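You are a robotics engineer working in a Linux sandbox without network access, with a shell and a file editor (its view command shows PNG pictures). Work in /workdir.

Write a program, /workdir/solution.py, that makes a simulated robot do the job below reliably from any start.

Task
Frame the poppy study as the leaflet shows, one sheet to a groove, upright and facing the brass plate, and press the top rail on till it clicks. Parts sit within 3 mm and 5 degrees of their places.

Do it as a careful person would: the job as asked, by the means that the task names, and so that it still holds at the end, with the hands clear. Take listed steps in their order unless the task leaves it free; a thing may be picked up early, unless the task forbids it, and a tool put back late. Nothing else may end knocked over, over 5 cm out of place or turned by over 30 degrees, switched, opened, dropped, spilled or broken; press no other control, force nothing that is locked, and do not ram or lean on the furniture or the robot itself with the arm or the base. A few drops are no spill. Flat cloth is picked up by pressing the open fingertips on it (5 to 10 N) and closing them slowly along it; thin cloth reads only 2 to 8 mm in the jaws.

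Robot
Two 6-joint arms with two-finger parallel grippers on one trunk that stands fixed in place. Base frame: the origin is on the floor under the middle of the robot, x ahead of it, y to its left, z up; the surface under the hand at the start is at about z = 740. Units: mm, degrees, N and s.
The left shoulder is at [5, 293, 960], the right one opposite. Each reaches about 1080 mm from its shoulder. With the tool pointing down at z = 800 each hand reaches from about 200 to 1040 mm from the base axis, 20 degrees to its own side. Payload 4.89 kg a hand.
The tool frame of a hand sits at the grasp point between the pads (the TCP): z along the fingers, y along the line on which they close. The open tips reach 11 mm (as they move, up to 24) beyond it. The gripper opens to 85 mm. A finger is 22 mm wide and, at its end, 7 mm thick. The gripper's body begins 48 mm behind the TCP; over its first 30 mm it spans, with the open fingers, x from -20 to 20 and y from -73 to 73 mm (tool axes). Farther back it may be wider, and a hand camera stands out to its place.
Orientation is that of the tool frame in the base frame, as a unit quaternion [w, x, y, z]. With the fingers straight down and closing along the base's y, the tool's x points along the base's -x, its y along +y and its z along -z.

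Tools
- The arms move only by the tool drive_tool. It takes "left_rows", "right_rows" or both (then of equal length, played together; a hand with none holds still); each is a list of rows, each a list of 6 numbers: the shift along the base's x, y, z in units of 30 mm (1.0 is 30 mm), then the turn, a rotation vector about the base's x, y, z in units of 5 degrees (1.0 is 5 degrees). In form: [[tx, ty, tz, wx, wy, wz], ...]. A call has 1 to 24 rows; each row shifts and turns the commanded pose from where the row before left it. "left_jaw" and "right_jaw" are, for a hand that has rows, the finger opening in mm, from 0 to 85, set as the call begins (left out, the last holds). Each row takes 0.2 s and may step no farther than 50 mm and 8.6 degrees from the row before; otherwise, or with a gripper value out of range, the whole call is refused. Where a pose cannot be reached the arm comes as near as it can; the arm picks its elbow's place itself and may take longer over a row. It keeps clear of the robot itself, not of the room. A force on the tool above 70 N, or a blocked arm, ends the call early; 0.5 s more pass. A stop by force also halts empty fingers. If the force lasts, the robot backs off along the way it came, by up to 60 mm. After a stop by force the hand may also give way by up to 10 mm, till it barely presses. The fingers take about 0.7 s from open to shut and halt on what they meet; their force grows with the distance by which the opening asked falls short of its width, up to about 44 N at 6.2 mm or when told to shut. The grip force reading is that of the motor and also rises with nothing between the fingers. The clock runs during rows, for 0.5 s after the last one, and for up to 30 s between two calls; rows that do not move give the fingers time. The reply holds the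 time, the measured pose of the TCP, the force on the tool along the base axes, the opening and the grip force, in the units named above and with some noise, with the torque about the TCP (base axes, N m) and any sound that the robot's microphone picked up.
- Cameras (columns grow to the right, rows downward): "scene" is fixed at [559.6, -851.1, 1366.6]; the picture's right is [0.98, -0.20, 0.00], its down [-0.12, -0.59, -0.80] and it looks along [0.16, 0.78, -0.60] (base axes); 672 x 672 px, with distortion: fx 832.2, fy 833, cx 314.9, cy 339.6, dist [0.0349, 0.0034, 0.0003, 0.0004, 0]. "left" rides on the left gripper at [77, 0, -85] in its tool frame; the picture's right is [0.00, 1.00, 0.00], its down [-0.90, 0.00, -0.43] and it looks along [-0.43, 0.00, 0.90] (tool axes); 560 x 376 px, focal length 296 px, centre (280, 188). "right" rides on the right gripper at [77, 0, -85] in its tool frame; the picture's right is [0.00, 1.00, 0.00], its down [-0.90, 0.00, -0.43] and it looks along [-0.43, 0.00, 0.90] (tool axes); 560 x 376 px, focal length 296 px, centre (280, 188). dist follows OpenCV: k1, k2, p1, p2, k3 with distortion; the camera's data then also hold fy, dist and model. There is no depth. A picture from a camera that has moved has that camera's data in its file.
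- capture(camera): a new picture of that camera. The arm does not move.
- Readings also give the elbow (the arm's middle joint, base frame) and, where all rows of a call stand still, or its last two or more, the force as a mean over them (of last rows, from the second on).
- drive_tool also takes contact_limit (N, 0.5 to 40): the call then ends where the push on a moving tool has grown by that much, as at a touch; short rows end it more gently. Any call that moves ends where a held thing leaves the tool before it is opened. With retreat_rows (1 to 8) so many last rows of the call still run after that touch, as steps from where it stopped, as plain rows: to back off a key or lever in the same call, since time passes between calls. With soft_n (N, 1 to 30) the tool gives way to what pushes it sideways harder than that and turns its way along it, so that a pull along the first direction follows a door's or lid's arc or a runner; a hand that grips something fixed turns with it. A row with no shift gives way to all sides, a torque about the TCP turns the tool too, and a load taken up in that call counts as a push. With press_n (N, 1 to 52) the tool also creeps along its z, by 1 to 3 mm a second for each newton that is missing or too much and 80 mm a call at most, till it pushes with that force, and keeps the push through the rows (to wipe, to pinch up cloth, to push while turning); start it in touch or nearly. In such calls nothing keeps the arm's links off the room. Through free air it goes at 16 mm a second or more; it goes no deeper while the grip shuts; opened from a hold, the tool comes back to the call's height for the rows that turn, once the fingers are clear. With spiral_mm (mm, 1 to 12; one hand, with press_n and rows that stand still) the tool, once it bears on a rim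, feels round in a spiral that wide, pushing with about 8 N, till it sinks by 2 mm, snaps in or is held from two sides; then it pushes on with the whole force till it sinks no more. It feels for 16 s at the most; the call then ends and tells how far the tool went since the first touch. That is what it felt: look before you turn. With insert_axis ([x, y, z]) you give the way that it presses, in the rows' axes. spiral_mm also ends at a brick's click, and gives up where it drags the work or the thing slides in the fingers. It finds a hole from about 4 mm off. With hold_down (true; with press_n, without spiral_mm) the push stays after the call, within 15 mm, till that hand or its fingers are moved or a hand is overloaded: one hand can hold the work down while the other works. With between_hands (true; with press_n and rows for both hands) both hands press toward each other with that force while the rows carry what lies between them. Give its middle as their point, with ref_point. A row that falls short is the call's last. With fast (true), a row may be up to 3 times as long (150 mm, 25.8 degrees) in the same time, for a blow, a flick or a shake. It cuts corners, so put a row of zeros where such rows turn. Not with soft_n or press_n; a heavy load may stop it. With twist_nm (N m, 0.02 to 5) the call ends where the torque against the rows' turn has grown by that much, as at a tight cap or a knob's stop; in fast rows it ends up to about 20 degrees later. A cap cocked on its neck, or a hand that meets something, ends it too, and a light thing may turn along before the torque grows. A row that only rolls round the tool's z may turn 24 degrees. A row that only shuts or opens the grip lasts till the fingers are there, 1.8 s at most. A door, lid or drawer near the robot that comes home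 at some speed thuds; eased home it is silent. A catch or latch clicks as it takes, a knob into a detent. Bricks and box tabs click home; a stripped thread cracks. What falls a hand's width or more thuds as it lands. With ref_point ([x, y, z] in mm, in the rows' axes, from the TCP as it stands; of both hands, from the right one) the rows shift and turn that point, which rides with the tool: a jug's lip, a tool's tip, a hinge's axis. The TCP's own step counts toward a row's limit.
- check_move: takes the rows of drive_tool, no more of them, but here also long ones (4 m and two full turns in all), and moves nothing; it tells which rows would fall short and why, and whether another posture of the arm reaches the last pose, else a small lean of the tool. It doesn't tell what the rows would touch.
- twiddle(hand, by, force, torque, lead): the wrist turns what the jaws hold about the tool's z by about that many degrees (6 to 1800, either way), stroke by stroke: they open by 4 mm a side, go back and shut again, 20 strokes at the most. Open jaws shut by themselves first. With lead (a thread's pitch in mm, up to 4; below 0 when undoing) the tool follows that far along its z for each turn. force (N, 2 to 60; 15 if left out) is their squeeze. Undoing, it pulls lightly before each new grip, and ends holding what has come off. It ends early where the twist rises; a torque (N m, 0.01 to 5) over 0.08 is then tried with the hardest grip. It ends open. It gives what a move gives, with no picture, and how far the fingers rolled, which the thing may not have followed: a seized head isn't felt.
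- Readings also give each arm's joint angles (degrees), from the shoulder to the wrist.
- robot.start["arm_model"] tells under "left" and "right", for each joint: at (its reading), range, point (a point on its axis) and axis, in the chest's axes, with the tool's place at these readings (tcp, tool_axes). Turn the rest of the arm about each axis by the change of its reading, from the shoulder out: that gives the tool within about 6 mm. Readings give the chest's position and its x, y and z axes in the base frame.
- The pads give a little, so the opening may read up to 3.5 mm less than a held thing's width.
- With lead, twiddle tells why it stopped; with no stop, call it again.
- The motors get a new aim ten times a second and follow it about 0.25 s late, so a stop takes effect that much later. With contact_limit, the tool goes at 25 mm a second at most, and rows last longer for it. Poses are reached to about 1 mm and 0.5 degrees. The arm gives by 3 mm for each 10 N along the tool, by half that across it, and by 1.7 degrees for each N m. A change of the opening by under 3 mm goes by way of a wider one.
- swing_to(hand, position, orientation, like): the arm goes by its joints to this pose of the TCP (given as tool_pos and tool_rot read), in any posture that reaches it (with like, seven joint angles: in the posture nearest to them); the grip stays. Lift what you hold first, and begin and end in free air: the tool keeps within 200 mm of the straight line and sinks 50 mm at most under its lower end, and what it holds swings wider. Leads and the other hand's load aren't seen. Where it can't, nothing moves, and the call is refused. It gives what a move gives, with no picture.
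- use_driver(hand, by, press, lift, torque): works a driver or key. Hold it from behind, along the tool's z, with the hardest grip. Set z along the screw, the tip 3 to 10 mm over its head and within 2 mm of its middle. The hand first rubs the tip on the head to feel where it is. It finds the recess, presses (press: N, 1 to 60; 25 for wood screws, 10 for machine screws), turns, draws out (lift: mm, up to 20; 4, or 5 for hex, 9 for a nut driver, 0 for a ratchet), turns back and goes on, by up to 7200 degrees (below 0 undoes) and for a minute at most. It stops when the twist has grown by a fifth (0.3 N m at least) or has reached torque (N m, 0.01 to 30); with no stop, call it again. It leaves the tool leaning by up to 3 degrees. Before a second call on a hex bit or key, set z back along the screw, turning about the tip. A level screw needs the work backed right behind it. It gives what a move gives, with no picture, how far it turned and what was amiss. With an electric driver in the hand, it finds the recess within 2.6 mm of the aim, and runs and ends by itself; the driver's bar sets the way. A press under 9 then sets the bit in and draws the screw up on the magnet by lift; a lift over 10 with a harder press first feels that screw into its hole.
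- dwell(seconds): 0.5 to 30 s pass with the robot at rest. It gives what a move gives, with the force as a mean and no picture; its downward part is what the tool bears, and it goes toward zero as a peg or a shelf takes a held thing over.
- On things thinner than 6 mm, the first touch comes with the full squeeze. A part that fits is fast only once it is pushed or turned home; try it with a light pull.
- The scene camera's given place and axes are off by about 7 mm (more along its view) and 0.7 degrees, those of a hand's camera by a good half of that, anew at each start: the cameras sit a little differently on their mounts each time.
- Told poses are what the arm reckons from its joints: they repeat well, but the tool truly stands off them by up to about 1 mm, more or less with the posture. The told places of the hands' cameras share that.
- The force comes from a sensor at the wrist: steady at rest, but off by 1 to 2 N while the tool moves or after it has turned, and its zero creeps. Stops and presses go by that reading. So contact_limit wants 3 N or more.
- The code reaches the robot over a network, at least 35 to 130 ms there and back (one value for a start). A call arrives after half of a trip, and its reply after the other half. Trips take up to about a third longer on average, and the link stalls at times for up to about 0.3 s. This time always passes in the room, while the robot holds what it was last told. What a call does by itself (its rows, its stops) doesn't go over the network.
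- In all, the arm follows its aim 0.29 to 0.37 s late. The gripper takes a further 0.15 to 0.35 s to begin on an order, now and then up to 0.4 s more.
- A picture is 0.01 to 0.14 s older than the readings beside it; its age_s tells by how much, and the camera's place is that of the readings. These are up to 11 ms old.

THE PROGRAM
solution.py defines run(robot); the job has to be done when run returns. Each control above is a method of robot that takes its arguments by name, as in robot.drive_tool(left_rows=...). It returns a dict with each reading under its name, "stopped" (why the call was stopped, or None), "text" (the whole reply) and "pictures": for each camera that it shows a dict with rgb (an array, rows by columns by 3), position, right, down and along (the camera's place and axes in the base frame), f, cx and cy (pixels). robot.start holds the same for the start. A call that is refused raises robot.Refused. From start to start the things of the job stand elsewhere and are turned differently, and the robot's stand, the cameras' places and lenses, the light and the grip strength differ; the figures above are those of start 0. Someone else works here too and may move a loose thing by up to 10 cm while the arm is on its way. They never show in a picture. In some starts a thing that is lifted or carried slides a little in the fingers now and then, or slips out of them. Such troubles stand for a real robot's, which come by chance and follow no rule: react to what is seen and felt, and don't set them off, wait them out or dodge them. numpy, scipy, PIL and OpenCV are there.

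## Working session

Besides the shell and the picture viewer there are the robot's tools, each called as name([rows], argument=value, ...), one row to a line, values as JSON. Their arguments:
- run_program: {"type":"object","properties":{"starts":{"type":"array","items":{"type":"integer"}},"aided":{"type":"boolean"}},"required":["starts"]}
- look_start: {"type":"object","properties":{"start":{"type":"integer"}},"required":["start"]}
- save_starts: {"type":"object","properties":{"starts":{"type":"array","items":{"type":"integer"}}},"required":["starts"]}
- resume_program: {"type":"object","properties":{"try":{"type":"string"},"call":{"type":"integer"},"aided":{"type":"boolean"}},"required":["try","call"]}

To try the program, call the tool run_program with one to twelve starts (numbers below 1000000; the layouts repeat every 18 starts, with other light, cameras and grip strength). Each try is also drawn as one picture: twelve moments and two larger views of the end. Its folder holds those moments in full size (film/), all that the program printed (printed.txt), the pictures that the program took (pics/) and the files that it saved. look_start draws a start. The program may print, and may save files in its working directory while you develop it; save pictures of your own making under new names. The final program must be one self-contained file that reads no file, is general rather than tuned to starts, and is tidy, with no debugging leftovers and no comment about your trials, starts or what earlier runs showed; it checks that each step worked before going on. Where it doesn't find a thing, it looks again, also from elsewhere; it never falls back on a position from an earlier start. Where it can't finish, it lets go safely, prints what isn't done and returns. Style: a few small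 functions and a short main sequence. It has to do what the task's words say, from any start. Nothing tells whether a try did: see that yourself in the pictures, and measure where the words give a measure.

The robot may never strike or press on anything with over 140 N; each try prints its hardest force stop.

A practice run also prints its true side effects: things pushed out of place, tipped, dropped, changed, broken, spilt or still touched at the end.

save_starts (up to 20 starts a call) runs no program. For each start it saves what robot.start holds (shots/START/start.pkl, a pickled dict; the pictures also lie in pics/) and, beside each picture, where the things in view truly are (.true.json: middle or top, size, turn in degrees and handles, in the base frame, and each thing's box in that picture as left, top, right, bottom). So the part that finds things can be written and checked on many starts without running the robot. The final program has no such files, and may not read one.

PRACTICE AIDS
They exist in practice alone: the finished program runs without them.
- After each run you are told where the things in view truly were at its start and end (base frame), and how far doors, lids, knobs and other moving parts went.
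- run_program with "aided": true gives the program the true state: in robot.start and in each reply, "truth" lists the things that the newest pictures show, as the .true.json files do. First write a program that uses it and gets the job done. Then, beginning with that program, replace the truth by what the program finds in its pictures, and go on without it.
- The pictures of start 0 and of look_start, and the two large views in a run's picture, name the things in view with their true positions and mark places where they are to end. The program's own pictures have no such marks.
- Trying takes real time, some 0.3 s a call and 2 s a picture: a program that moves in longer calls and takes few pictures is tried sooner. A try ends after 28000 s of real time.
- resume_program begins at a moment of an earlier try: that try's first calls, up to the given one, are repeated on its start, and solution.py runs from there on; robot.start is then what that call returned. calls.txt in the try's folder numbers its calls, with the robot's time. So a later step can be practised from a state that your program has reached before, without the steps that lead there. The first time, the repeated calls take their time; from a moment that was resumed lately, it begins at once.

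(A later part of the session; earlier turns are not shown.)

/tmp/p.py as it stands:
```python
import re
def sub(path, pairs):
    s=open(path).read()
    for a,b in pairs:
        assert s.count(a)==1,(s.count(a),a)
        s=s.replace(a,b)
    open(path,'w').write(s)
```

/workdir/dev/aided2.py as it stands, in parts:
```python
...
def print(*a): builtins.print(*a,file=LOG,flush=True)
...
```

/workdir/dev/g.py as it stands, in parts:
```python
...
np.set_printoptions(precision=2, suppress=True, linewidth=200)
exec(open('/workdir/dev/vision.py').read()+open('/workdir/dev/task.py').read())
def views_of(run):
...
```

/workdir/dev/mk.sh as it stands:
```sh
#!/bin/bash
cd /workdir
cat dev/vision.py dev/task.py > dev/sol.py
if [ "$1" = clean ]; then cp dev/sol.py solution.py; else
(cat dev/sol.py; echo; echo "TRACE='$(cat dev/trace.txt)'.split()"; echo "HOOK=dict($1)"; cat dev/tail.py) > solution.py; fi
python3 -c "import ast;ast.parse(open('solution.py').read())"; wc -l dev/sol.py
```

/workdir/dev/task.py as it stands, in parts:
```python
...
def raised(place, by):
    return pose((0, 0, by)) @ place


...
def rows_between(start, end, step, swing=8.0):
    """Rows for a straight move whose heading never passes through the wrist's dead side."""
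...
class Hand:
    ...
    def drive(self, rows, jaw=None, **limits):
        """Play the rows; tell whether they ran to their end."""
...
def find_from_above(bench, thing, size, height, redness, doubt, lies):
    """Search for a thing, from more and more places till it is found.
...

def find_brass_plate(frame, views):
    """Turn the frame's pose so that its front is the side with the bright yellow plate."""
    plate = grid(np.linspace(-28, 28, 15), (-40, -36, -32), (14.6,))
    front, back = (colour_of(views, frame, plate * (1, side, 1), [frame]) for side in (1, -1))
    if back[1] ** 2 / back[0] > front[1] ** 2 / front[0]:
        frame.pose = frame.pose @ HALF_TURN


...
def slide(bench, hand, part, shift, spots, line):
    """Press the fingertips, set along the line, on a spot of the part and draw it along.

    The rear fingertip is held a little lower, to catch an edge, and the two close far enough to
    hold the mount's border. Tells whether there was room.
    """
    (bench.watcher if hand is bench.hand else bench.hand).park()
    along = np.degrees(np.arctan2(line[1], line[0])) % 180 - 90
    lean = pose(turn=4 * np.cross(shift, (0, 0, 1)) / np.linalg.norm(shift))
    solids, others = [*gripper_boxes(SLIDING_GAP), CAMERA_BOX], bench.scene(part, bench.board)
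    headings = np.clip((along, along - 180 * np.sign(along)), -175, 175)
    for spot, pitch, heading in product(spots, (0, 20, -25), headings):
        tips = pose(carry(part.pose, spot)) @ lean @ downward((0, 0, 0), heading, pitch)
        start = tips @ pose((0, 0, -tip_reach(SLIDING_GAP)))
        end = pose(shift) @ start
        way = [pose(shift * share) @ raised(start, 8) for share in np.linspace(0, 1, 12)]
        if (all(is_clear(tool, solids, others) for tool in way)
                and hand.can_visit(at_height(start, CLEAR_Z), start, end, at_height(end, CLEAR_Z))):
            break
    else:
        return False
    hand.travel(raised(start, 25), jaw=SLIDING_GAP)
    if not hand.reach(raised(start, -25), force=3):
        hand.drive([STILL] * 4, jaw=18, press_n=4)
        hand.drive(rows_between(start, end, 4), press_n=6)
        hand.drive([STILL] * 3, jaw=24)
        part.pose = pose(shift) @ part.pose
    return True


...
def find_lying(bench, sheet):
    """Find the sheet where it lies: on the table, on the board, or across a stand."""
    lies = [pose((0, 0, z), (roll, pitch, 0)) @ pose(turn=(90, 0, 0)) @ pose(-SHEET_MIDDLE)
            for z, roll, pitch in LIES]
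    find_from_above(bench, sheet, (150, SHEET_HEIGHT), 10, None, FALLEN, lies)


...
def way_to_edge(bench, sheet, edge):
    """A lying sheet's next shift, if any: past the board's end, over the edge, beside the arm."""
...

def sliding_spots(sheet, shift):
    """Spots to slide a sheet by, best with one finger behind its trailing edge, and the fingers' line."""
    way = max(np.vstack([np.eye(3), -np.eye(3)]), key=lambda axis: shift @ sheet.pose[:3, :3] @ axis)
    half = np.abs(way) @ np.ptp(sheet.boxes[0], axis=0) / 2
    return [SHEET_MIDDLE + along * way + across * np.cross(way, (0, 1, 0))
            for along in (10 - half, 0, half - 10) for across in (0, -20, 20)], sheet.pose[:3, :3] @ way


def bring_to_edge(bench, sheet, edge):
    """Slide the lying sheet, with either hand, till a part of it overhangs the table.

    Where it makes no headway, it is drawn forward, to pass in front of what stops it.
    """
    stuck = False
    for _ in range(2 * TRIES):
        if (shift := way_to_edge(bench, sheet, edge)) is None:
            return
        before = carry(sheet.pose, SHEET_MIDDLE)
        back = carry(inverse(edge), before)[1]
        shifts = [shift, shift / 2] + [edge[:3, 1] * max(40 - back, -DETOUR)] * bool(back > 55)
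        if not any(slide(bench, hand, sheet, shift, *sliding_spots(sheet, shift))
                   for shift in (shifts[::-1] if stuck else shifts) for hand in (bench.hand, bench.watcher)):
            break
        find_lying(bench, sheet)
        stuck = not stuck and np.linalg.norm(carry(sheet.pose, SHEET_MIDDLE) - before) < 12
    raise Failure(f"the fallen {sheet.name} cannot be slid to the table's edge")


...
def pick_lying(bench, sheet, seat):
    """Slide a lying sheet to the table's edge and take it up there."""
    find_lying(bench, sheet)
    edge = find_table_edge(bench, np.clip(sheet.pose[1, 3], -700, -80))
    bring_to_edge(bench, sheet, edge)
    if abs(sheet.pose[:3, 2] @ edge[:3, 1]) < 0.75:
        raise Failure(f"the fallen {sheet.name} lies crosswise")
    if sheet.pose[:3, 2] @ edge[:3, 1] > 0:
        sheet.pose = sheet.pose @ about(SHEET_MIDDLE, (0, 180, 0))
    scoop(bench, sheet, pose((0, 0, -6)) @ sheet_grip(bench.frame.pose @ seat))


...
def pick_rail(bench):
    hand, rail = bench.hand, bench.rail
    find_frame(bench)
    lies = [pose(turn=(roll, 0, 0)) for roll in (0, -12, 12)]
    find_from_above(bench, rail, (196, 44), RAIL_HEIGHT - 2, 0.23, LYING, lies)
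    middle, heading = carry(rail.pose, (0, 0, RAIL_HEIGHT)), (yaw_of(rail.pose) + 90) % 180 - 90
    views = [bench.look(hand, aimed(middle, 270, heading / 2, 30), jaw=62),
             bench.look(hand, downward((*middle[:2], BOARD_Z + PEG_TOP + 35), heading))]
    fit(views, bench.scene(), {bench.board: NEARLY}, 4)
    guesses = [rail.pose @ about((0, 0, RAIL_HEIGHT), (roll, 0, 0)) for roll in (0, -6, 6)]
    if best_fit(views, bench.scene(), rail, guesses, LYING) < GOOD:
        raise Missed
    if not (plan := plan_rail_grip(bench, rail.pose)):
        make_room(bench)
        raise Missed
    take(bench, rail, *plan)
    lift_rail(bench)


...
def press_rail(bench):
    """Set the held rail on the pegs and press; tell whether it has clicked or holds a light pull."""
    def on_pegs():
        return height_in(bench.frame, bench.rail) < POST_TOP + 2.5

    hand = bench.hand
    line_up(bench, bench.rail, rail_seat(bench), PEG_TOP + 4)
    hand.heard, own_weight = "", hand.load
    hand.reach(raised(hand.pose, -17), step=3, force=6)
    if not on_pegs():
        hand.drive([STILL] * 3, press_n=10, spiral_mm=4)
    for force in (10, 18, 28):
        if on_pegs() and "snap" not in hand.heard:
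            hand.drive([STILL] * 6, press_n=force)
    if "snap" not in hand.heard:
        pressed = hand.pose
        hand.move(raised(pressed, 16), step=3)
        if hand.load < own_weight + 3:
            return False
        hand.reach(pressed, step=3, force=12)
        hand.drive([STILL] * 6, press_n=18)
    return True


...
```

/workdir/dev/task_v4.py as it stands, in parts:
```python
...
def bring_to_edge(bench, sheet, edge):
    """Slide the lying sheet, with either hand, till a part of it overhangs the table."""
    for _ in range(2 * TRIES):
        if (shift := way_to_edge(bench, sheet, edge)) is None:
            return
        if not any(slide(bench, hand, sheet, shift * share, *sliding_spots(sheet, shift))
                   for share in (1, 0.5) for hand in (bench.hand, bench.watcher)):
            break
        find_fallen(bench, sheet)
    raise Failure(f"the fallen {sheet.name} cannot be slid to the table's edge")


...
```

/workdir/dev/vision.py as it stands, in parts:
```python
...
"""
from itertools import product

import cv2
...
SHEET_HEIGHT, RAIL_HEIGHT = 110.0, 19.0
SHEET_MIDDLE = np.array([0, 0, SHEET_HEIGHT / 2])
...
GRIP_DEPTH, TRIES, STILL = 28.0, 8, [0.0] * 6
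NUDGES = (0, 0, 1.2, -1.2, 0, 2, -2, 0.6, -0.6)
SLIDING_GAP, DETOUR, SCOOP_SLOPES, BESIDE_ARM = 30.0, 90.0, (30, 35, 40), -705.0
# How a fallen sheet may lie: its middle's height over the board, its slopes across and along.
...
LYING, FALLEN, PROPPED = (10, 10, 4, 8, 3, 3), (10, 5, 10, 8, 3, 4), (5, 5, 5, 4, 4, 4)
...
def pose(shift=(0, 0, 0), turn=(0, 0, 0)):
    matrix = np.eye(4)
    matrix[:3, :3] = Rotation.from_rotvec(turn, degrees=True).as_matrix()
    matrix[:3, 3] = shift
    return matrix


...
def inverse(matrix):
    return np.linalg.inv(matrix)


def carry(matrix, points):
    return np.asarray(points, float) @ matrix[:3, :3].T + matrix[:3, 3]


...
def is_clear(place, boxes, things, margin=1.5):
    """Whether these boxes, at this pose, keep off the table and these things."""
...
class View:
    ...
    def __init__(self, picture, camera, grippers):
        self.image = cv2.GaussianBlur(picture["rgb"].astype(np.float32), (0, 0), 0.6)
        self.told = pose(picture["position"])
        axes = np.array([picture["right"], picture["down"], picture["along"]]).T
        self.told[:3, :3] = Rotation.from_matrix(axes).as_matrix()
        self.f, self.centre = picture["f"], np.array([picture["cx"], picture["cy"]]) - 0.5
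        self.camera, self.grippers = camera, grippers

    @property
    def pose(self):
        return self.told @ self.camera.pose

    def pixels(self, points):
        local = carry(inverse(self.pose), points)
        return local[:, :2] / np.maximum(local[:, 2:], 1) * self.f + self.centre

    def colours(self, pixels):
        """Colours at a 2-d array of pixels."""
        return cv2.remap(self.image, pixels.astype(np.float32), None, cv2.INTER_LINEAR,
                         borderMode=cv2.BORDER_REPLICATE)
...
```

```bash
cd /workdir; cat > /tmp/nat.py <<'E'
import glob,re,ast
n=0
for f in sorted(glob.glob('/workdir/runs/*/log.txt')):
    L=open(f).read().split('\n')
    if any('HOOK' in l for l in L): continue
    n+=1
    for i,l in enumerate(L):
        if 'held thing left' in l:
            prev=[x for x in L[:i] if x.lstrip().startswith('#')][-1]
            sec=[x.strip() for x in L[:i] if '==' in x][-1]
            nxt=[x.strip() for x in L[i+1:i+9] if x.lstrip().startswith('*')][:2]
            print(f.split('/')[-2],sec,'|',' '.join(prev.split()[3:6]),'->',' '.join(l.split()[3:6]),'|',[re.sub(r', \[\d+\.0, \d+\.0\]\)','',x) for x in nxt][-1:])
print(n)
E
python3 /tmp/nat.py
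```

```text
Traceback (most recent call last):
  File "/tmp/nat.py", line 9, in <module>
    prev=[x for x in L[:i] if x.lstrip().startswith('#')][-1]
         ~~~~~~~~~~~~~~~~~~~~~~~~~~~~~~~~~~~~~~~~~~~~~~~~^^^^
IndexError: list index out of range
```

```bash
cd /workdir; awk '/HOOK drop/,0' runs/053_start8/log.txt | grep -v 'view \|fit \[.*cam\|check\|duster' | sed -n '/== find_lying/,$p' | cut -c1-150 | head -70
```

```text
  == find_lying window mount
   #102 196.9 r [590.0, -369.6, 1120.2] 0.2 F [-0.6, -1.5, 0.1] gap 84.8 0.1   
   #104 198.8 r [719.9, -369.7, 1119.1] 0.1 F [-0.9, -1.7, 0.5] gap 84.8 0.1   
   best_fit [32, 33] 104 0.78 window mount mid[ 699.17 -524.44  765.26] x[ 0.   -1.   -0.04] top[-1.   -0.    0.02]
   #106 204.2 r [639.8, -558.9, 1119.9] -0.2 F [-0.7, -1.5, 0.7] gap 84.8 0.0   
   best_fit [33, 34] 104 0.96 window mount mid[ 654.56 -369.76  776.66] x[-0.01 -1.   -0.  ] top[-0.88  0.01 -0.47]
  == find_table_edge
   #108 209.6 r [566.0, -370.8, 1042.5] 0.2 F [-0.7, -1.7, 0.2] gap 84.8 0.1   
   #110 210.9 r [585.7, -370.4, 1042.0] -0.3 F [-1.2, -1.7, 0.4] gap 84.8 0.1   
   #112 212.1 r [620.3, -370.3, 1042.8] 0.2 F [-1.1, -1.7, 0.1] gap 84.8 0.1   
   best_fit [35, 36, 37] 30 1.00 table's edge mid[ 497.61 -370.21  740.  ] yaw -89.97 tilt[0. 0.]
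  == slide window mount
   #115 214.4 r [655.1, -302.4, 989.9] -0.7 F [-0.3, -1.6, 0.5] gap 30.4 0.0 {'right_jaw': 30.0}  
   #116 216.4 r [654.6, -303.8, 824.7] -0.2 F [-0.6, -1.1, 0.7] gap 30.4 0.0 {'right_jaw': 30.0}  
   #117 219.1 r [655.6, -302.7, 775.0] -0.2 F [0.1, 0.4, 0.5] gap 30.4 0.1 {'contact_limit': 3}  
  -> slide True
  == find_lying window mount
   #118 221.3 r [654.8, -302.6, 990.0] -0.2 F [0.6, 0.2, -0.7] gap 30.4 0.0   
   #119 223.0 r [590.9, -369.7, 1119.1] -0.3 F [-0.3, 0.3, -0.8] gap 30.4 0.0   
   #121 224.8 r [719.9, -369.7, 1119.4] -0.3 F [-0.1, 0.0, 0.0] gap 30.4 0.0   
   best_fit [38, 39] 104 0.72 window mount mid[ 682.5  -522.73  764.39] x[ 0.   -1.    0.01] top[-1. -0.  0.]
   #123 230.2 r [640.5, -560.0, 1119.7] 0.2 F [0.1, 0.4, -0.7] gap 30.4 0.1   
   best_fit [39, 40] 104 1.00 window mount mid[ 654.96 -369.28  774.93] x[-0.01 -1.   -0.01] top[-0.88  0.01 -0.47]
  == slide window mount
   #126 236.6 r [616.4, -369.4, 989.7] 89.5 F [-0.3, -1.5, 0.6] gap 30.4 0.0 {'right_jaw': 30.0}  
   #127 238.6 r [616.7, -369.2, 801.9] 88.9 F [-0.4, -1.7, 0.7] gap 30.4 0.1 {'right_jaw': 30.0}  
   #128 240.2 r [616.6, -369.3, 789.1] 88.9 F [0.3, 0.7, 1.0] gap 30.4 0.5 {'contact_limit': 3} STOP  the force on the tool changed by as much as  
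   #129 242.1 r [616.7, -369.2, 784.1] 88.9 F [0.2, 0.6, 0.0] gap 18.4 0.1 {'press_n': 4, 'right_jaw': 18}  
         * window mount ([654.0, -369.0, 776.0], -90.0, 119, [748.0, 803.0])
         * top rail ([564.0, -325.0, 757.0], -79.0, 0, [748.0, 767.0])
   #130 247.5 r [527.2, -368.8, 779.3] 89.0 F [1.4, 0.7, 4.8] gap 19.6 0.1 {'press_n': 6}  
         * window mount ([648.0, -368.0, 759.0], -89.0, 100, [748.0, 771.0])
         * top rail ([488.0, -323.0, 749.0], -83.0, 0, [740.0, 759.0])
   #131 250.2 r [527.7, -368.9, 779.6] 88.9 F [-0.1, 0.4, 0.1] gap 24.0 0.0 {'right_jaw': 24}  ['heard: thud']
         * top rail ([543.0, -412.0, 9.0], -125.0, 180, [0.0, 19.0])
  -> slide True
  == find_lying window mount
   #132 252.4 r [526.3, -368.9, 988.6] 88.9 F [0.0, 0.5, -0.8] gap 24.0 0.1   
   #133 255.7 r [540.0, -368.8, 1119.3] 0.2 F [0.4, 1.4, -1.4] gap 24.0 0.1   
   #135 257.5 r [665.8, -368.9, 1119.0] 0.2 F [0.3, 1.6, -1.4] gap 24.0 0.0   
   best_fit [41, 42] 104 1.00 window mount mid[ 648.86 -368.02  759.9 ] x[ 0.02 -1.   -0.  ] top[-0.98 -0.02 -0.18]
  == slide window mount
   #138 262.6 r [647.6, -301.9, 991.5] 1.0 F [0.8, 1.5, -0.5] gap 29.9 0.0 {'right_jaw': 30.0}  
   #139 264.5 r [647.6, -301.4, 807.3] 1.0 F [0.7, 1.9, -0.6] gap 29.9 0.1 {'right_jaw': 30.0}  
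   #140 267.0 r [648.2, -301.5, 772.5] 1.0 F [-0.3, -0.1, 0.4] gap 29.9 0.1 {'contact_limit': 3} STOP  the force on the tool changed by as much as  
   #141 269.1 r [648.0, -301.3, 772.8] 0.9 F [-2.0, 0.1, 5.0] gap 19.2 1.5 {'press_n': 4, 'right_jaw': 18}  
   #142 274.6 r [648.1, -394.6, 772.9] 1.0 F [0.8, 7.6, 2.7] gap 19.6 3.7 {'press_n': 6}  
         * box frame ([725.0, -379.0, 822.0], -89.0, 0, [748.0, 896.0])
         * glass pane ([635.0, -176.0, 803.0], -89.0, 0, [748.0, 858.0])
         * window mount ([649.0, -460.0, 759.0], -88.0, 100, [748.0, 770.0])
         * poppy study ([729.0, -378.0, 830.0], -89.0, 0, [775.0, 885.0])
         * backing board ([738.0, -378.0, 830.0], -89.0, 0, [775.0, 885.0])
         * framing board ([685.0, -380.0, 753.0], -89.0, 0, [740.0, 766.0])
   #143 280.1 r [647.8, -490.8, 772.8] 1.0 F [0.4, 8.2, 3.1] gap 19.6 3.7 {'press_n': 6}  
         * box frame ([724.0, -474.0, 822.0], -88.0, 0, [748.0, 896.0])
         * glass pane ([631.0, -272.0, 803.0], -88.0, 0, [748.0, 858.0])
         * window mount ([649.0, -557.0, 759.0], -87.0, 100, [748.0, 770.0])
         * poppy study ([728.0, -473.0, 830.0], -88.0, 0, [775.0, 885.0])
         * backing board ([737.0, -473.0, 830.0], -88.0, 0, [775.0, 885.0])
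         * framing board ([684.0, -475.0, 753.0], -88.0, 0, [740.0, 766.0])
   #144 285.7 r [647.8, -586.6, 772.9] 1.1 F [-0.6, 8.6, 3.9] gap 19.6 4.1 {'press_n': 6}  
         * box frame ([723.0, -568.0, 822.0], -87.0, 0, [748.0, 896.0])
         * glass pane ([628.0, -368.0, 803.0], -87.0, 0, [748.0, 858.0])
         * window mount ([650.0, -652.0, 759.0], -87.0, 100, [748.0, 771.0])
         * poppy study ([728.0, -567.0, 830.0], -87.0, 0, [775.0, 885.0])
         * backing board ([737.0, -567.0, 830.0], -87.0, 0, [775.0, 885.0])
         * framing board ([683.0, -570.0, 753.0], -87.0, 0, [740.0, 766.0])
   #145 288.8 r [648.3, -634.7, 772.9] 1.1 F [2.0, 8.2, 2.9] gap 19.6 4.6 {'press_n': 6}  
         * box frame ([724.0, -616.0, 822.0], -87.0, 0, [748.0, 896.0])
         * glass pane ([627.0, -416.0, 803.0], -87.0, 0, [748.0, 858.0])
```

```bash
cd /workdir; sed -i "s/    n+=1/    if not any(x.lstrip().startswith('#') for x in L): continue\n    n+=1/" /tmp/nat.py; python3 /tmp/nat.py 2>&1 | cut -c1-210
```

```text
009_start18 == pick_sheet backing board | [743.3, -22.7, 853.7] -> [744.0, -23.2, 955.2] | ['* backing board ([743.0, -23.0, 803.0], -89.0, 0']
010_start21 == pick_sheet poppy study | [636.9, -453.3, 854.8] -> [636.8, -453.6, 1034.8] | ['* poppy study ([577.0, -455.0, 756.0], -90.0, 104']
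010_start28 == find_from_above top rail | [571.5, -249.5, 770.8] -> [571.2, -249.1, 941.1] | ['* top rail ([577.0, -252.0, 757.0], -96.0, 0']
010_start31 == pick_sheet window mount | [747.2, -455.4, 853.7] -> [747.6, -456.1, 955.3] | ['* window mount ([753.0, -455.0, 803.0], -90.0, 7']
010_start31 == pick_sheet window mount | [747.4, -455.5, 853.6] -> [747.7, -456.0, 997.6] | ['* window mount ([750.0, -453.0, 803.0], -90.0, 4']
011_start21 == pick_from_stand window mount | [747.0, -454.2, 853.8] -> [747.1, -454.3, 946.1] | ['* window mount ([748.0, -455.0, 803.0], -89.0, 0']
011_start35 == pick_from_stand poppy study | [645.3, -560.3, 853.7] -> [645.5, -560.8, 944.4] | ['* poppy study ([645.0, -560.0, 803.0], -89.0, 0']
011_start35 == pick_from_stand poppy study | [644.8, -560.0, 854.3] -> [645.2, -560.5, 949.3] | ['* poppy study ([643.0, -561.0, 803.0], -88.0, 2']
011_start35 == find_from_above top rail | [535.5, -436.6, 767.4] -> [535.1, -437.1, 865.1] | ['* top rail ([538.0, -435.0, 755.0], 83.0, 9']
011_start35 == find_from_above box frame | [691.7, -568.8, 1120.8] -> [692.3, -331.4, 1118.0] | ['* top rail ([693.0, -446.0, 770.0], 164.0, 90']
040_start56 == pick_from_stand window mount | [788.4, -514.1, 851.9] -> [788.2, -514.3, 956.3] | ['* window mount ([795.0, -514.0, 803.0], -91.0, 7']
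040_start57 == pick_from_stand glass pane | [637.5, -45.0, 853.9] -> [637.4, -45.2, 942.6] | ['* glass pane ([640.0, -45.0, 803.0], -90.0, 3']
041_start63 == line_up top rail | [579.0, -197.5, 1035.0] -> [656.2, -223.0, 1035.0] | ['* top rail ([619.0, -210.0, 757.0], 131.0, 0']
041_start64 == pick_from_stand window mount | [753.0, -532.8, 854.2] -> [753.6, -533.5, 954.0] | ['* window mount ([756.0, -533.0, 803.0], -87.0, 3']
041_start65 == pick_from_stand window mount | [761.6, -477.3, 854.0] -> [761.8, -477.8, 938.5] | ['* window mount ([759.0, -477.0, 803.0], -89.0, 3']
041_start70 == pick_from_stand window mount | [754.8, -439.2, 853.9] -> [755.4, -439.7, 959.9] | []
044_start73 == pick_from_stand glass pane | [619.2, 0.6, 853.8] -> [619.0, 0.8, 963.6] | ['* glass pane ([617.0, -1.0, 803.0], -85.0, 3']
044_start73 == find_frame | [536.7, -205.3, 770.9] -> [537.6, -205.2, 918.1] | ['* top rail ([256.0, -178.0, 22.0], -163.0, 90']
044_start74 == pick_from_stand poppy study | [680.3, -511.9, 853.1] -> [680.2, -512.4, 950.5] | ['* poppy study ([679.0, -512.0, 803.0], -91.0, 0']
044_start77 == pick_from_stand backing board | [758.1, -5.6, 852.6] -> [757.8, -5.9, 991.8] | ['* backing board ([703.0, -4.0, 768.0], -91.0, 90']
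044_start79 == line_up poppy study | [686.4, -455.6, 1035.1] -> [776.1, -249.3, 1032.5] | ['* poppy study ([741.0, -359.0, 818.0], -88.0, 15']
044_start80 == pick_from_stand poppy study | [641.7, -514.4, 853.9] -> [641.4, -515.0, 942.1] | []
045_start7 == pick_from_stand backing board | [797.0, -45.0, 853.3] -> [798.3, -44.9, 1009.9] | ['* backing board ([743.0, -45.0, 768.0], -90.0, 90']
050_start84 == pick_from_stand glass pane | [682.3, -31.7, 852.7] -> [683.2, -32.1, 952.4] | []
050_start85 == pick_from_stand backing board | [746.6, -44.8, 853.3] -> [747.3, -45.0, 940.5] | []
050_start85 == pick_from_stand poppy study | [636.6, -454.5, 853.4] -> [637.6, -455.2, 954.7] | []
050_start86 == pick_from_stand glass pane | [637.1, 4.8, 853.4] -> [637.1, 4.6, 951.6] | ['* glass pane ([634.0, 5.0, 803.0], -90.0, 3']
051_start64 == line_up poppy study | [642.5, -536.8, 1035.0] -> [723.5, -328.4, 1032.2] | ['* poppy study ([626.0, -392.0, 767.0], -90.0, 90']
051_start90 == pick_from_stand backing board | [743.1, -22.8, 854.7] -> [743.8, -23.6, 939.7] | []
051_start91 == pick_from_stand backing board | [729.2, 9.7, 853.7] -> [730.0, 9.5, 952.9] | ['* backing board ([732.0, 10.0, 803.0], -84.0, 3']
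051_start91 == pick_from_stand window mount | [767.1, -398.4, 853.9] -> [766.9, -398.9, 957.8] | ['* window mount ([766.0, -398.0, 803.0], -85.0, 2']
051_start93 == pick_from_stand glass pane | [637.2, -43.6, 853.0] -> [637.6, -44.6, 955.1] | ['* glass pane ([637.0, -45.0, 803.0], -90.0, 0']
051_start93 == pick_from_stand glass pane | [636.8, -43.8, 853.5] -> [636.9, -44.2, 1000.0] | ['* glass pane ([634.0, -41.0, 803.0], -90.0, 3']
051_start95 == pick_from_stand poppy study | [635.4, -412.2, 853.0] -> [636.2, -412.6, 943.7] | ['* poppy study ([637.0, -413.0, 803.0], -91.0, 0']
051_start95 == pick_from_stand window mount | [744.8, -414.8, 852.1] -> [744.1, -414.8, 952.6] | ['* window mount ([744.0, -414.0, 803.0], -92.0, 3']
051_start96 == pick_from_stand backing board | [738.6, -26.9, 853.5] -> [739.0, -27.1, 953.9] | []
051_start96 == pick_from_stand backing board | [738.7, -27.1, 853.9] -> [738.6, -27.6, 964.0] | ['* backing board ([740.0, -29.0, 803.0], -88.0, 0']
051_start96 == pick_from_stand window mount | [752.2, -437.3, 852.9] -> [752.7, -437.9, 948.7] | ['* window mount ([749.0, -439.0, 803.0], -88.0, 4']
89
```

```bash
cd /workdir; for s in 0 4 6 12 11 16 10; do echo "=== $s"; awk '/HOOK drop/,0' runs/053_start$s/log.txt | grep '== slide\|-> slide\|!! pl\|best_fit.* \(30\|104\) \|press_n.: 6' | grep -v "table's\|board mid\[ *[67].*yaw -[89]" | sed 's/best_fit//; s/gap.*//' | cut -c1-130 | head -24; done
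```

```text
=== 0
    [21, 22, 23, 24] 30 0.58 poppy study mid[ 716.57 -228.74  908.29] yaw -87.06 tilt[ 14.84 -27.61]
    [25, 26] 104 0.90 poppy study mid[ 726.73 -255.38  752.87] x[ 0.01 -1.    0.01] top[-1.   -0.01  0.  ]
  == slide poppy study
  -> slide False
  == slide poppy study
  -> slide False
  == slide poppy study
  -> slide False
  == slide poppy study
  -> slide False
  == slide poppy study
  -> slide False
  == slide poppy study
  -> slide False
=== 4
    [28, 29, 30, 31] 30 0.84 window mount mid[ 882.14 -324.25  763.57] yaw -89.04 tilt[-30.4    1.56]
   !! pluck Failure('there is no room to grip the fallen window mount')
=== 6
    [28, 29, 30, 31] 30 0.60 window mount mid[ 745.48 -248.78  831.74] yaw -90.00 tilt[23.93 77.96]
    [32, 33] 104 0.86 window mount mid[ 725.96 -264.29  754.88] x[ 0.03 -1.    0.03] top[-1.   -0.03 -0.03]
  == slide window mount
  -> slide False
  == slide window mount
  -> slide False
  == slide window mount
  -> slide False
  == slide window mount
  -> slide False
  == slide window mount
  -> slide False
  == slide window mount
  -> slide False
=== 12
    [21, 22, 23, 24] 30 0.97 poppy study mid[ 745.23 -175.3   838.39] yaw -75.78 tilt[ -5.67 -89.66]
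   !! pluck Failure('there is no room to grip the fallen poppy study')
=== 11
    [14, 15, 16, 17] 30 0.92 backing board mid[ 722.79 -220.33  772.37] x[ 0.74  0.65 -0.16] top[ 0.67 -0.71  0.21]
    [18, 19] 104 0.95 backing board mid[ 722.83 -220.26  771.5 ] x[-0.74 -0.65  0.15] top[-0.67  0.71 -0.22]
  == slide backing board
  -> slide False
  == slide backing board
  -> slide False
  == slide backing board
  -> slide False
  == slide backing board
  -> slide False
  == slide backing board
  -> slide False
  == slide backing board
  -> slide False
=== 16
    [18, 19] 104 0.97 backing board mid[753.94 -11.33 767.11] x[-0.8  -0.59 -0.02] top[-0.59  0.8   0.03]
  == slide backing board
   #64 114.0 r [762.3, 35.5, 791.0] -143.4 F [0.7, -0.5, 0.3] 
   #65 119.2 r [760.1, 124.4, 774.5] -143.4 F [0.0, -2.1, 4.2] 
  -> slide True
    [23, 24] 104 0.95 backing board mid[754.5  139.21 750.23] x[-0.89 -0.45  0.03] top[-0.45  0.89 -0.05]
  == slide backing board
   #80 144.1 r [757.3, 114.8, 769.5] 27.0 F [-0.1, -3.0, 5.4] 
  -> slide True
    [25, 26] 104 1.00 backing board mid[754.41 157.48 742.19] x[-0.89 -0.45 -0.01] top[-0.45  0.89  0.02]
  == slide backing board
   #111 172.0 r [603.8, 130.4, 769.3] -63.3 F [2.8, -0.2, 6.1] 
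   #112 177.5 r [507.4, 132.5, 769.2] -63.3 F [1.4, -0.5, 5.3] 
   #113 180.6 r [457.6, 134.1, 765.5] -63.3 F [0.2, -1.1, 0.7] 
  -> slide True
    [27, 28] 104 1.00 backing board mid[527.86 155.55 747.07] x[-0.94 -0.35  0.02] top[-0.35  0.94 -0.  ]
  == slide backing board
   #125 202.3 r [580.6, 178.3, 767.7] -69.4 F [1.8, -0.2, 4.0] 
  -> slide True
    [29, 30] 104 0.99 backing board mid[513.16 154.8  744.29] x[-0.94 -0.34 -0.01] top[-0.34  0.94  0.  ]
=== 10
    [25, 26, 27, 28] 30 0.95 poppy study mid[ 636.19 -405.03  766.75] x[ 0.05 -0.99 -0.15] top[0.99 0.04 0.1 ]
    [29, 30] 104 1.00 poppy study mid[ 636.74 -404.81  765.06] x[ 0.05 -0.99 -0.12] top[-1.   -0.04 -0.07]
  == slide poppy study
   #108 182.2 r [638.3, -434.1, 794.7] 2.8 F [-0.6, 3.7, 6.2] 
   #109 187.7 r [643.2, -531.3, 790.8] 2.8 F [-2.2, 1.8, 5.0] 
   #110 193.2 r [648.4, -627.9, 779.8] 2.7 F [0.5, 0.6, 0.7] 
   #111 195.7 r [650.1, -664.3, 767.5] 2.7 F [0.1, -0.2, 0.7] 
  -> slide True
    [34, 35] 104 0.75 poppy study mid[ 614.59 -560.79  755.14] x[ 0.04 -1.   -0.02] top[-0.99 -0.03 -0.15]
    [35, 36] 104 0.92 poppy study mid[ 643.83 -411.46  766.17] x[ 0.14 -0.99 -0.  ] top[-0.99 -0.14  0.03]
  == slide poppy study
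   #125 225.8 r [509.4, -417.6, 768.5] -82.3 F [0.0, -0.5, -0.2] 
  -> slide True
    [37, 38] 104 1.00 poppy study mid[ 621.38 -408.82  764.19] x[ 0.3  -0.95 -0.1 ] top[-0.95 -0.28 -0.11]
  == slide poppy study
   #137 251.2 r [607.6, -441.6, 788.6] 17.4 F [-0.7, 0.9, 2.8] 
   #138 256.6 r [612.7, -538.5, 772.6] 17.4 F [-2.3, 3.2, 5.8] 
   #139 262.1 r [616.6, -635.5, 772.9] 17.4 F [-1.7, 1.9, 3.3] 
   #140 265.0 r [619.8, -678.0, 764.7] 17.4 F [-0.1, 4.6, 7.7] 
  -> slide True
    [39, 40] 104 0.98 poppy study mid[ 621.69 -411.85  764.35] x[ 0.3  -0.95 -0.09] top[-0.95 -0.29 -0.1 ]
  == slide poppy study
   #152 290.0 r [532.3, -388.3, 792.4] 106.7 F [2.4, -1.5, 5.3] 
  -> slide True
```

```bash
cd /workdir; ls runs/053_start0/film | tail -4; python3 - <<'E'
import cv2,numpy as np
ims=[cv2.imread(f'/workdir/runs/053_start{s}/film.png')[600:1000,120:520] for s in (0,4,12,11,16,8)]
cv2.imwrite('/workdir/v/a.png',np.vstack([np.hstack(ims[:3]),np.hstack(ims[3:])]))
E
```

```text
08_112s.png
09_129s.png
10_144s.png
11_157s.png
```

View /workdir/v/a.png

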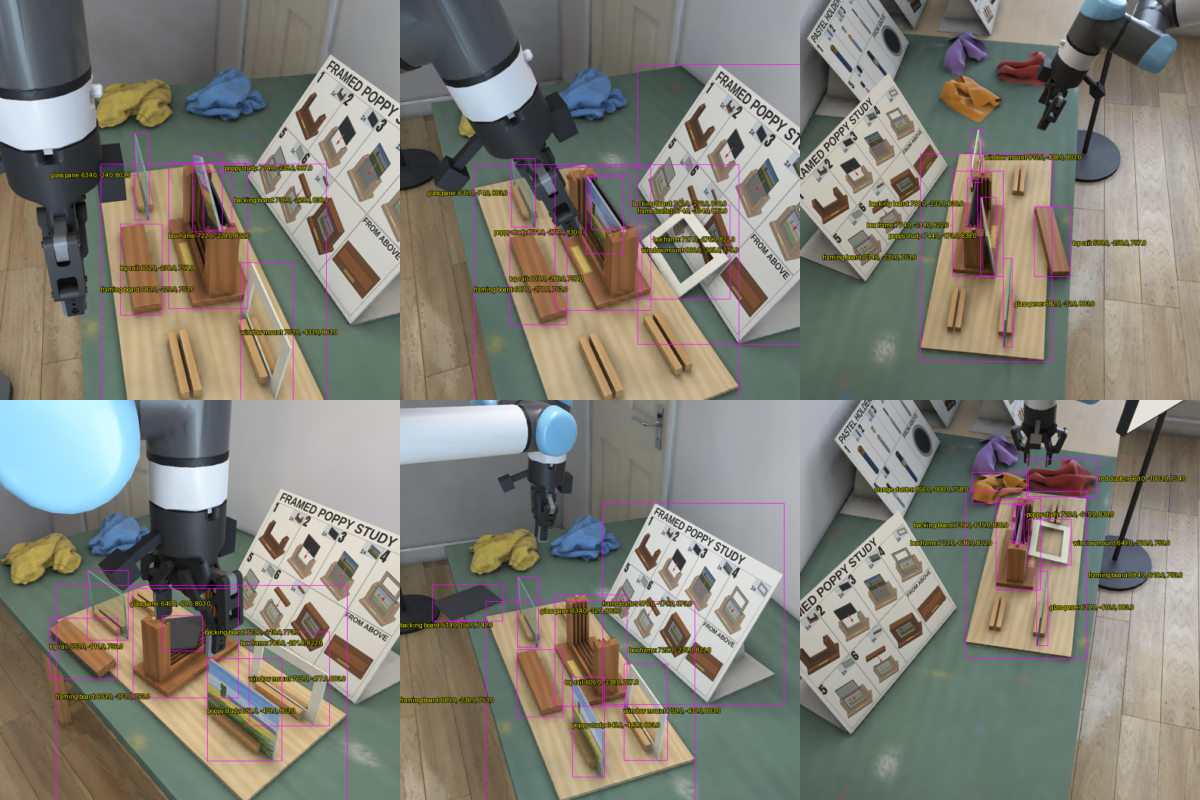

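```bash
cd /workdir; cp dev/task.py dev/task_v5.py; cp dev/vision.py dev/vision_v5.py; cat > /tmp/e1.py <<'E'
import sys; sys.path.insert(0,'/tmp')
from p import sub
sub('/workdir/dev/task.py',[
('''    @property
    def load(self):
        return -self.readings[f"{self.side}_wrist_force"][2]
''','''    @property
    def force(self):
        return np.array(self.readings[f"{self.side}_wrist_force"])
'''),
('''hand.heard, own_weight = "", hand.load''','''hand.heard, unloaded = "", hand.force'''),
('''if hand.load < own_weight + 3:''','''if (unloaded - hand.force)[2] < 3:'''),
('''    hold the mount's border. Tells whether there was room.
''','''    hold the mount's border. It stops where the part catches. Tells whether there was room.
'''),
('''        hand.drive(rows_between(start, end, 4), press_n=6)
        hand.drive([STILL] * 3, jaw=24)
        part.pose = pose(shift) @ part.pose
''','''        rows, at_rest = rows_between(start, end, 4), hand.force
        for first in range(0, len(rows), 4):
            hand.drive(rows[first:first + 4], press_n=6)
            if np.linalg.norm((hand.force - at_rest)[:2]) > MOST_DRAG:
                break
        hand.drive([STILL] * 3, jaw=24)
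        part.pose = pose((*(hand.pose - start)[:2, 3], 0)) @ part.pose
'''),
('''    stuck = False
    for _ in range(2 * TRIES):
        if (shift := way_to_edge(bench, sheet, edge)) is None:
            return
        before = carry(sheet.pose, SHEET_MIDDLE)
        back = carry(inverse(edge), before)[1]
        shifts = [shift, shift / 2] + [edge[:3, 1] * max(40 - back, -DETOUR)] * bool(back > 55)
        if not any(slide(bench, hand, sheet, shift, *sliding_spots(sheet, shift))
                   for shift in (shifts[::-1] if stuck else shifts) for hand in (bench.hand, bench.watcher)):
            break
        find_lying(bench, sheet)
        stuck = not stuck and np.linalg.norm(carry(sheet.pose, SHEET_MIDDLE) - before) < 12
''','''    stalls = 0
    for _ in range(2 * TRIES):
        if (shift := way_to_edge(bench, sheet, edge)) is None:
            return
        before = carry(sheet.pose, SHEET_MIDDLE)
        shifts = [shift, shift / 2, *detours(bench, sheet, edge)]
        if stalls == 4 or not any(slide(bench, hand, sheet, shift, *sliding_spots(sheet, shift))
                                  for shift in (shifts[::-1] if stalls % 2 else shifts)
                                  for hand in (bench.hand, bench.watcher)):
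            break
        find_lying(bench, sheet)
        stalls = stalls + 1 if np.linalg.norm(carry(sheet.pose, SHEET_MIDDLE) - before) < 12 else 0
'''),
('''    """Slide the lying sheet, with either hand, till a part of it overhangs the table.

    Where it makes no headway, it is drawn forward, to pass in front of what stops it.
    """
''','''    """Slide the lying sheet, with either hand, till a part of it overhangs the table."""
'''),
('''def sliding_spots(sheet, shift):''','''def detours(bench, sheet, edge):
    """Shifts forward, to pass in front of what stops the sheet, that do not shove the top rail."""
    back = carry(inverse(edge) @ sheet.pose, SHEET_MIDDLE)[1]
    rail = [] if bench.rail.pose is None else [bench.rail]
    return [-edge[:3, 1] * length for length in (30, 60, 90) if length < back - 40
            and is_clear(pose(-edge[:3, 1] * length) @ raised(sheet.pose, 7), sheet.boxes, rail, 0)]


def sliding_spots(sheet, shift):'''),
('''    """Slide a lying sheet to the table's edge and take it up there."""
''','''    """Slide a lying sheet to the table's edge, minding the rail if it shows, and take it up there."""
    with suppress(Failure):
        find_rail(bench)
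'''),
('''    lies = [pose(turn=(roll, 0, 0)) for roll in (0, -12, 12)]
    find_from_above(bench, rail, (196, 44), RAIL_HEIGHT - 2, 0.23, LYING, lies)
''','''    find_rail(bench)
'''),
('''def find_brass_plate(''','''def find_rail(bench):
    lies = [pose(turn=(roll, 0, 0)) for roll in (0, -12, 12)]
    find_from_above(bench, bench.rail, (196, 44), RAIL_HEIGHT - 2, 0.23, LYING, lies)


def find_brass_plate('''),
])
sub('/workdir/dev/vision.py',[('''SLIDING_GAP, DETOUR, SCOOP_SLOPES, BESIDE_ARM = 30.0, 90.0,''','''SLIDING_GAP, MOST_DRAG, SCOOP_SLOPES, BESIDE_ARM = 30.0, 6.0,'''),
('from itertools import product\n','from contextlib import suppress\nfrom itertools import product\n')])
E
python3 /tmp/e1.py; grep -n '\.load' dev/task.py; dev/mk.sh "drop=2,short=1,lo=0.3,which=(0,1,2)"
```

```text
1259 dev/sol.py
```

run_program(starts=[8,10,2,14,3,7], aided=true)

```text
start 8: the program ran to its end; ended at 148 s after 74 calls; force stops 0; side effects: none; picture: runs/054_start8/film.png
truly, at the start (base frame, mm): box frame middle [724.0, -307.0, 822.0], turned -90.0 degrees; glass pane middle [638.0, -103.0, 803.0], turned -90.0 degrees; window mount middle [755.0, -512.0, 803.0], turned -90.0 degrees; poppy study middle [641.0, -513.0, 803.0], turned -90.0 degrees; backing board middle [748.0, -102.0, 803.0], turned -90.0 degrees; top rail middle [563.0, -326.0, 757.0], turned -78.0 degrees
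truly, at the end (base frame, mm): box frame middle [725.0, -307.0, 822.0], turned -89.0 degrees; glass pane middle [638.0, -103.0, 803.0], turned -90.0 degrees; window mount middle [755.0, -512.0, 803.0], turned -90.0 degrees; poppy study middle [641.0, -513.0, 803.0], turned -90.0 degrees; backing board middle [738.0, -307.0, 830.0], turned 91.0 degrees; top rail middle [563.0, -326.0, 757.0], turned -78.0 degrees; framing board middle [684.0, -308.0, 753.0], turned -90.0 degrees; frame leaflet middle [1004.0, -244.0, 873.0], turned -108.0 degrees
Stopped: RECOVERED. Not fitted: backing board, poppy study, window mount, glass pane, top rail.

start 10: the program ran to its end; ended at 186 s after 91 calls; force stops 0; side effects: none; picture: runs/054_start10/film.png
truly, at the start (base frame, mm): box frame middle [718.0, -330.0, 822.0], turned -87.0 degrees; glass pane middle [624.0, -129.0, 803.0], turned -87.0 degrees; window mount middle [756.0, -533.0, 803.0], turned -87.0 degrees; poppy study middle [643.0, -538.0, 803.0], turned -87.0 degrees; backing board middle [734.0, -124.0, 803.0], turned -87.0 degrees; top rail middle [572.0, -249.0, 757.0], turned -93.0 degrees; framing board middle [678.0, -332.0, 753.0], turned -87.0 degrees
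truly, at the end (base frame, mm): box frame middle [718.0, -330.0, 822.0], turned -87.0 degrees; glass pane middle [624.0, -129.0, 803.0], turned -87.0 degrees; window mount middle [756.0, -533.0, 803.0], turned -87.0 degrees; poppy study middle [701.0, -347.0, 910.0], turned -85.0 degrees; backing board middle [732.0, -330.0, 830.0], turned -87.0 degrees; top rail middle [572.0, -249.0, 757.0], turned -93.0 degrees; framing board middle [678.0, -332.0, 753.0], turned -87.0 degrees; frame leaflet middle [965.0, -373.0, 873.0], turned -88.0 degrees
Stopped: the poppy study is not to be seen. Not fitted: poppy study, window mount, glass pane, top rail.

start 2: the program ran to its end; ended at 402 s after 214 calls; force stops 0; side effects: none; picture: runs/054_start2/film.png
truly, at the start (base frame, mm): box frame middle [767.0, -309.0, 822.0], turned -91.0 degrees; glass pane middle [686.0, -103.0, 803.0], turned -91.0 degrees; window mount middle [793.0, -514.0, 803.0], turned -91.0 degrees; poppy study middle [679.0, -513.0, 803.0], turned -91.0 degrees; backing board middle [796.0, -104.0, 803.0], turned -91.0 degrees; top rail middle [624.0, -83.0, 757.0], turned 79.0 degrees; framing board middle [727.0, -308.0, 753.0], turned -91.0 degrees
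truly, at the end (base frame, mm): box frame middle [767.0, -309.0, 822.0], turned -91.0 degrees; glass pane middle [686.0, -103.0, 803.0], turned -91.0 degrees; window mount middle [793.0, -515.0, 803.0], turned -91.0 degrees; poppy study middle [772.0, -310.0, 830.0], turned -91.0 degrees; backing board middle [781.0, -310.0, 830.0], turned -91.0 degrees; top rail middle [624.0, -83.0, 757.0], turned 79.0 degrees; framing board middle [727.0, -309.0, 753.0], turned -91.0 degrees; frame leaflet middle [1036.0, -385.0, 873.0], turned -85.0 degrees
Stopped: RECOVERED. Not fitted: poppy study, window mount, glass pane, top rail.

start 14: the program ran to its end; ended at 145 s after 76 calls; force stops 0; side effects: none; picture: runs/054_start14/film.png
truly, at the start (base frame, mm): box frame middle [722.0, -200.0, 822.0], turned -90.0 degrees; glass pane middle [637.0, 5.0, 803.0], turned -90.0 degrees; window mount middle [751.0, -405.0, 803.0], turned -90.0 degrees; poppy study middle [637.0, -405.0, 803.0], turned -90.0 degrees; backing board middle [747.0, 5.0, 803.0], turned -90.0 degrees; top rail middle [574.0, -221.0, 757.0], turned 57.0 degrees; framing board middle [682.0, -200.0, 753.0], turned -90.0 degrees
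truly, at the end (base frame, mm): box frame middle [723.0, -200.0, 822.0], turned -90.0 degrees; glass pane middle [637.0, 5.0, 803.0], turned -90.0 degrees; window mount middle [751.0, -405.0, 803.0], turned -90.0 degrees; poppy study middle [637.0, -405.0, 803.0], turned -90.0 degrees; backing board middle [736.0, -200.0, 830.0], turned -90.0 degrees; top rail middle [574.0, -221.0, 757.0], turned 57.0 degrees; framing board middle [682.0, -200.0, 753.0], turned -90.0 degrees; frame leaflet middle [990.0, -302.0, 873.0], turned -96.0 degrees
Stopped: RECOVERED. Not fitted: backing board, poppy study, window mount, glass pane, top rail.

start 3: the program ran to its end; ended at 335 s after 169 calls; force stops 0; side effects: none; picture: runs/054_start3/film.png
truly, at the start (base frame, mm): box frame middle [722.0, -250.0, 822.0], turned -90.0 degrees; glass pane middle [637.0, -45.0, 803.0], turned -90.0 degrees; window mount middle [751.0, -455.0, 803.0], turned -90.0 degrees; poppy study middle [637.0, -455.0, 803.0], turned -90.0 degrees; backing board middle [747.0, -45.0, 803.0], turned -90.0 degrees; top rail middle [585.0, -265.0, 757.0], turned -61.0 degrees; framing board middle [682.0, -250.0, 753.0], turned -90.0 degrees; yellow painting shirt middle [671.0, 385.0, 764.0], its own corners (two of the hem, then the upper outer ends) [[647.0, 412.0, 741.0], [634.0, 364.0, 742.0], [696.0, 294.0, 741.0], [576.0, 463.0, 743.0]], the middle of its top edge [674.0, 426.0, 741.0], 25% lying open
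truly, at the end (base frame, mm): box frame middle [723.0, -265.0, 822.0], turned -89.0 degrees; glass pane middle [636.0, -61.0, 803.0], turned -89.0 degrees; window mount middle [615.0, -462.0, 760.0], turned 18.0 degrees; poppy study middle [728.0, -265.0, 830.0], turned -89.0 degrees; backing board middle [736.0, -265.0, 830.0], turned -89.0 degrees; top rail middle [586.0, -282.0, 757.0], turned -61.0 degrees; framing board middle [683.0, -266.0, 753.0], turned -89.0 degrees
Stopped: the window mount is not to be seen. Not fitted: window mount, glass pane, top rail.

start 7: the program ran to its end; ended at 471 s after 257 calls; force stops 0; side effects: none; picture: runs/054_start7/film.png
truly, at the start (base frame, mm): box frame middle [772.0, -250.0, 822.0], turned -90.0 degrees; glass pane middle [687.0, -45.0, 803.0], turned -90.0 degrees; window mount middle [801.0, -455.0, 803.0], turned -90.0 degrees; poppy study middle [687.0, -455.0, 803.0], turned -90.0 degrees; backing board middle [797.0, -45.0, 803.0], turned -90.0 degrees; top rail middle [612.0, -182.0, 757.0], turned -70.0 degrees; framing board middle [732.0, -250.0, 753.0], turned -90.0 degrees
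truly, at the end (base frame, mm): box frame middle [769.0, -270.0, 822.0], turned -87.0 degrees; glass pane middle [687.0, -45.0, 803.0], turned -90.0 degrees; window mount middle [802.0, -455.0, 803.0], turned -90.0 degrees; poppy study middle [774.0, -269.0, 830.0], turned -87.0 degrees; backing board middle [783.0, -268.0, 830.0], turned -87.0 degrees; top rail middle [612.0, -182.0, 757.0], turned -70.0 degrees; framing board middle [732.0, -250.0, 753.0], turned -90.0 degrees; frame leaflet middle [1017.0, -295.0, 873.0], turned -99.0 degrees
Stopped: RECOVERED. Not fitted: poppy study, window mount, glass pane, top rail.
```

```bash
cd /workdir; dev/mk.sh clean; grep -c 'HOOK\|DEBUG\|truth' solution.py; awk 'length>110' solution.py | wc -l; awk 'length>110{print FILENAME": "FNR": "length}' dev/vision.py dev/task.py; python3 - <<'E'
import ast,re
s=open('/workdir/solution.py').read(); t=ast.parse(s)
names=set()
for n in ast.walk(t):
    if isinstance(n,(ast.FunctionDef,ast.ClassDef)): names.add(n.name)
for n in t.body:
    if isinstance(n,ast.Assign):
        for x in ast.walk(n.targets[0]):
            if isinstance(x,ast.Name): names.add(x.id)
print([n for n in names if len(re.findall(r'\b'+n+r'\b',s))<2])
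for f in ast.walk(t):
    if isinstance(f,ast.FunctionDef):
        st={x.id for x in ast.walk(f) if isinstance(x,ast.Name) and isinstance(x.ctx,ast.Store)}|{a.arg for a in f.args.args}
        ld={x.id for x in ast.walk(f) if isinstance(x,ast.Name) and isinstance(x.ctx,ast.Load)}
        if st-ld-{'_','self'}: print(f.name,st-ld-{'_','self'})
        if f.end_lineno-f.lineno>28: print('long',f.name,f.end_lineno-f.lineno)
E
```

```text
1259 dev/sol.py
0
3
dev/vision.py: 35: 112
dev/task.py: 304: 112
dev/task.py: 466: 111
['run']
long match_edges 38
long slide 31
```

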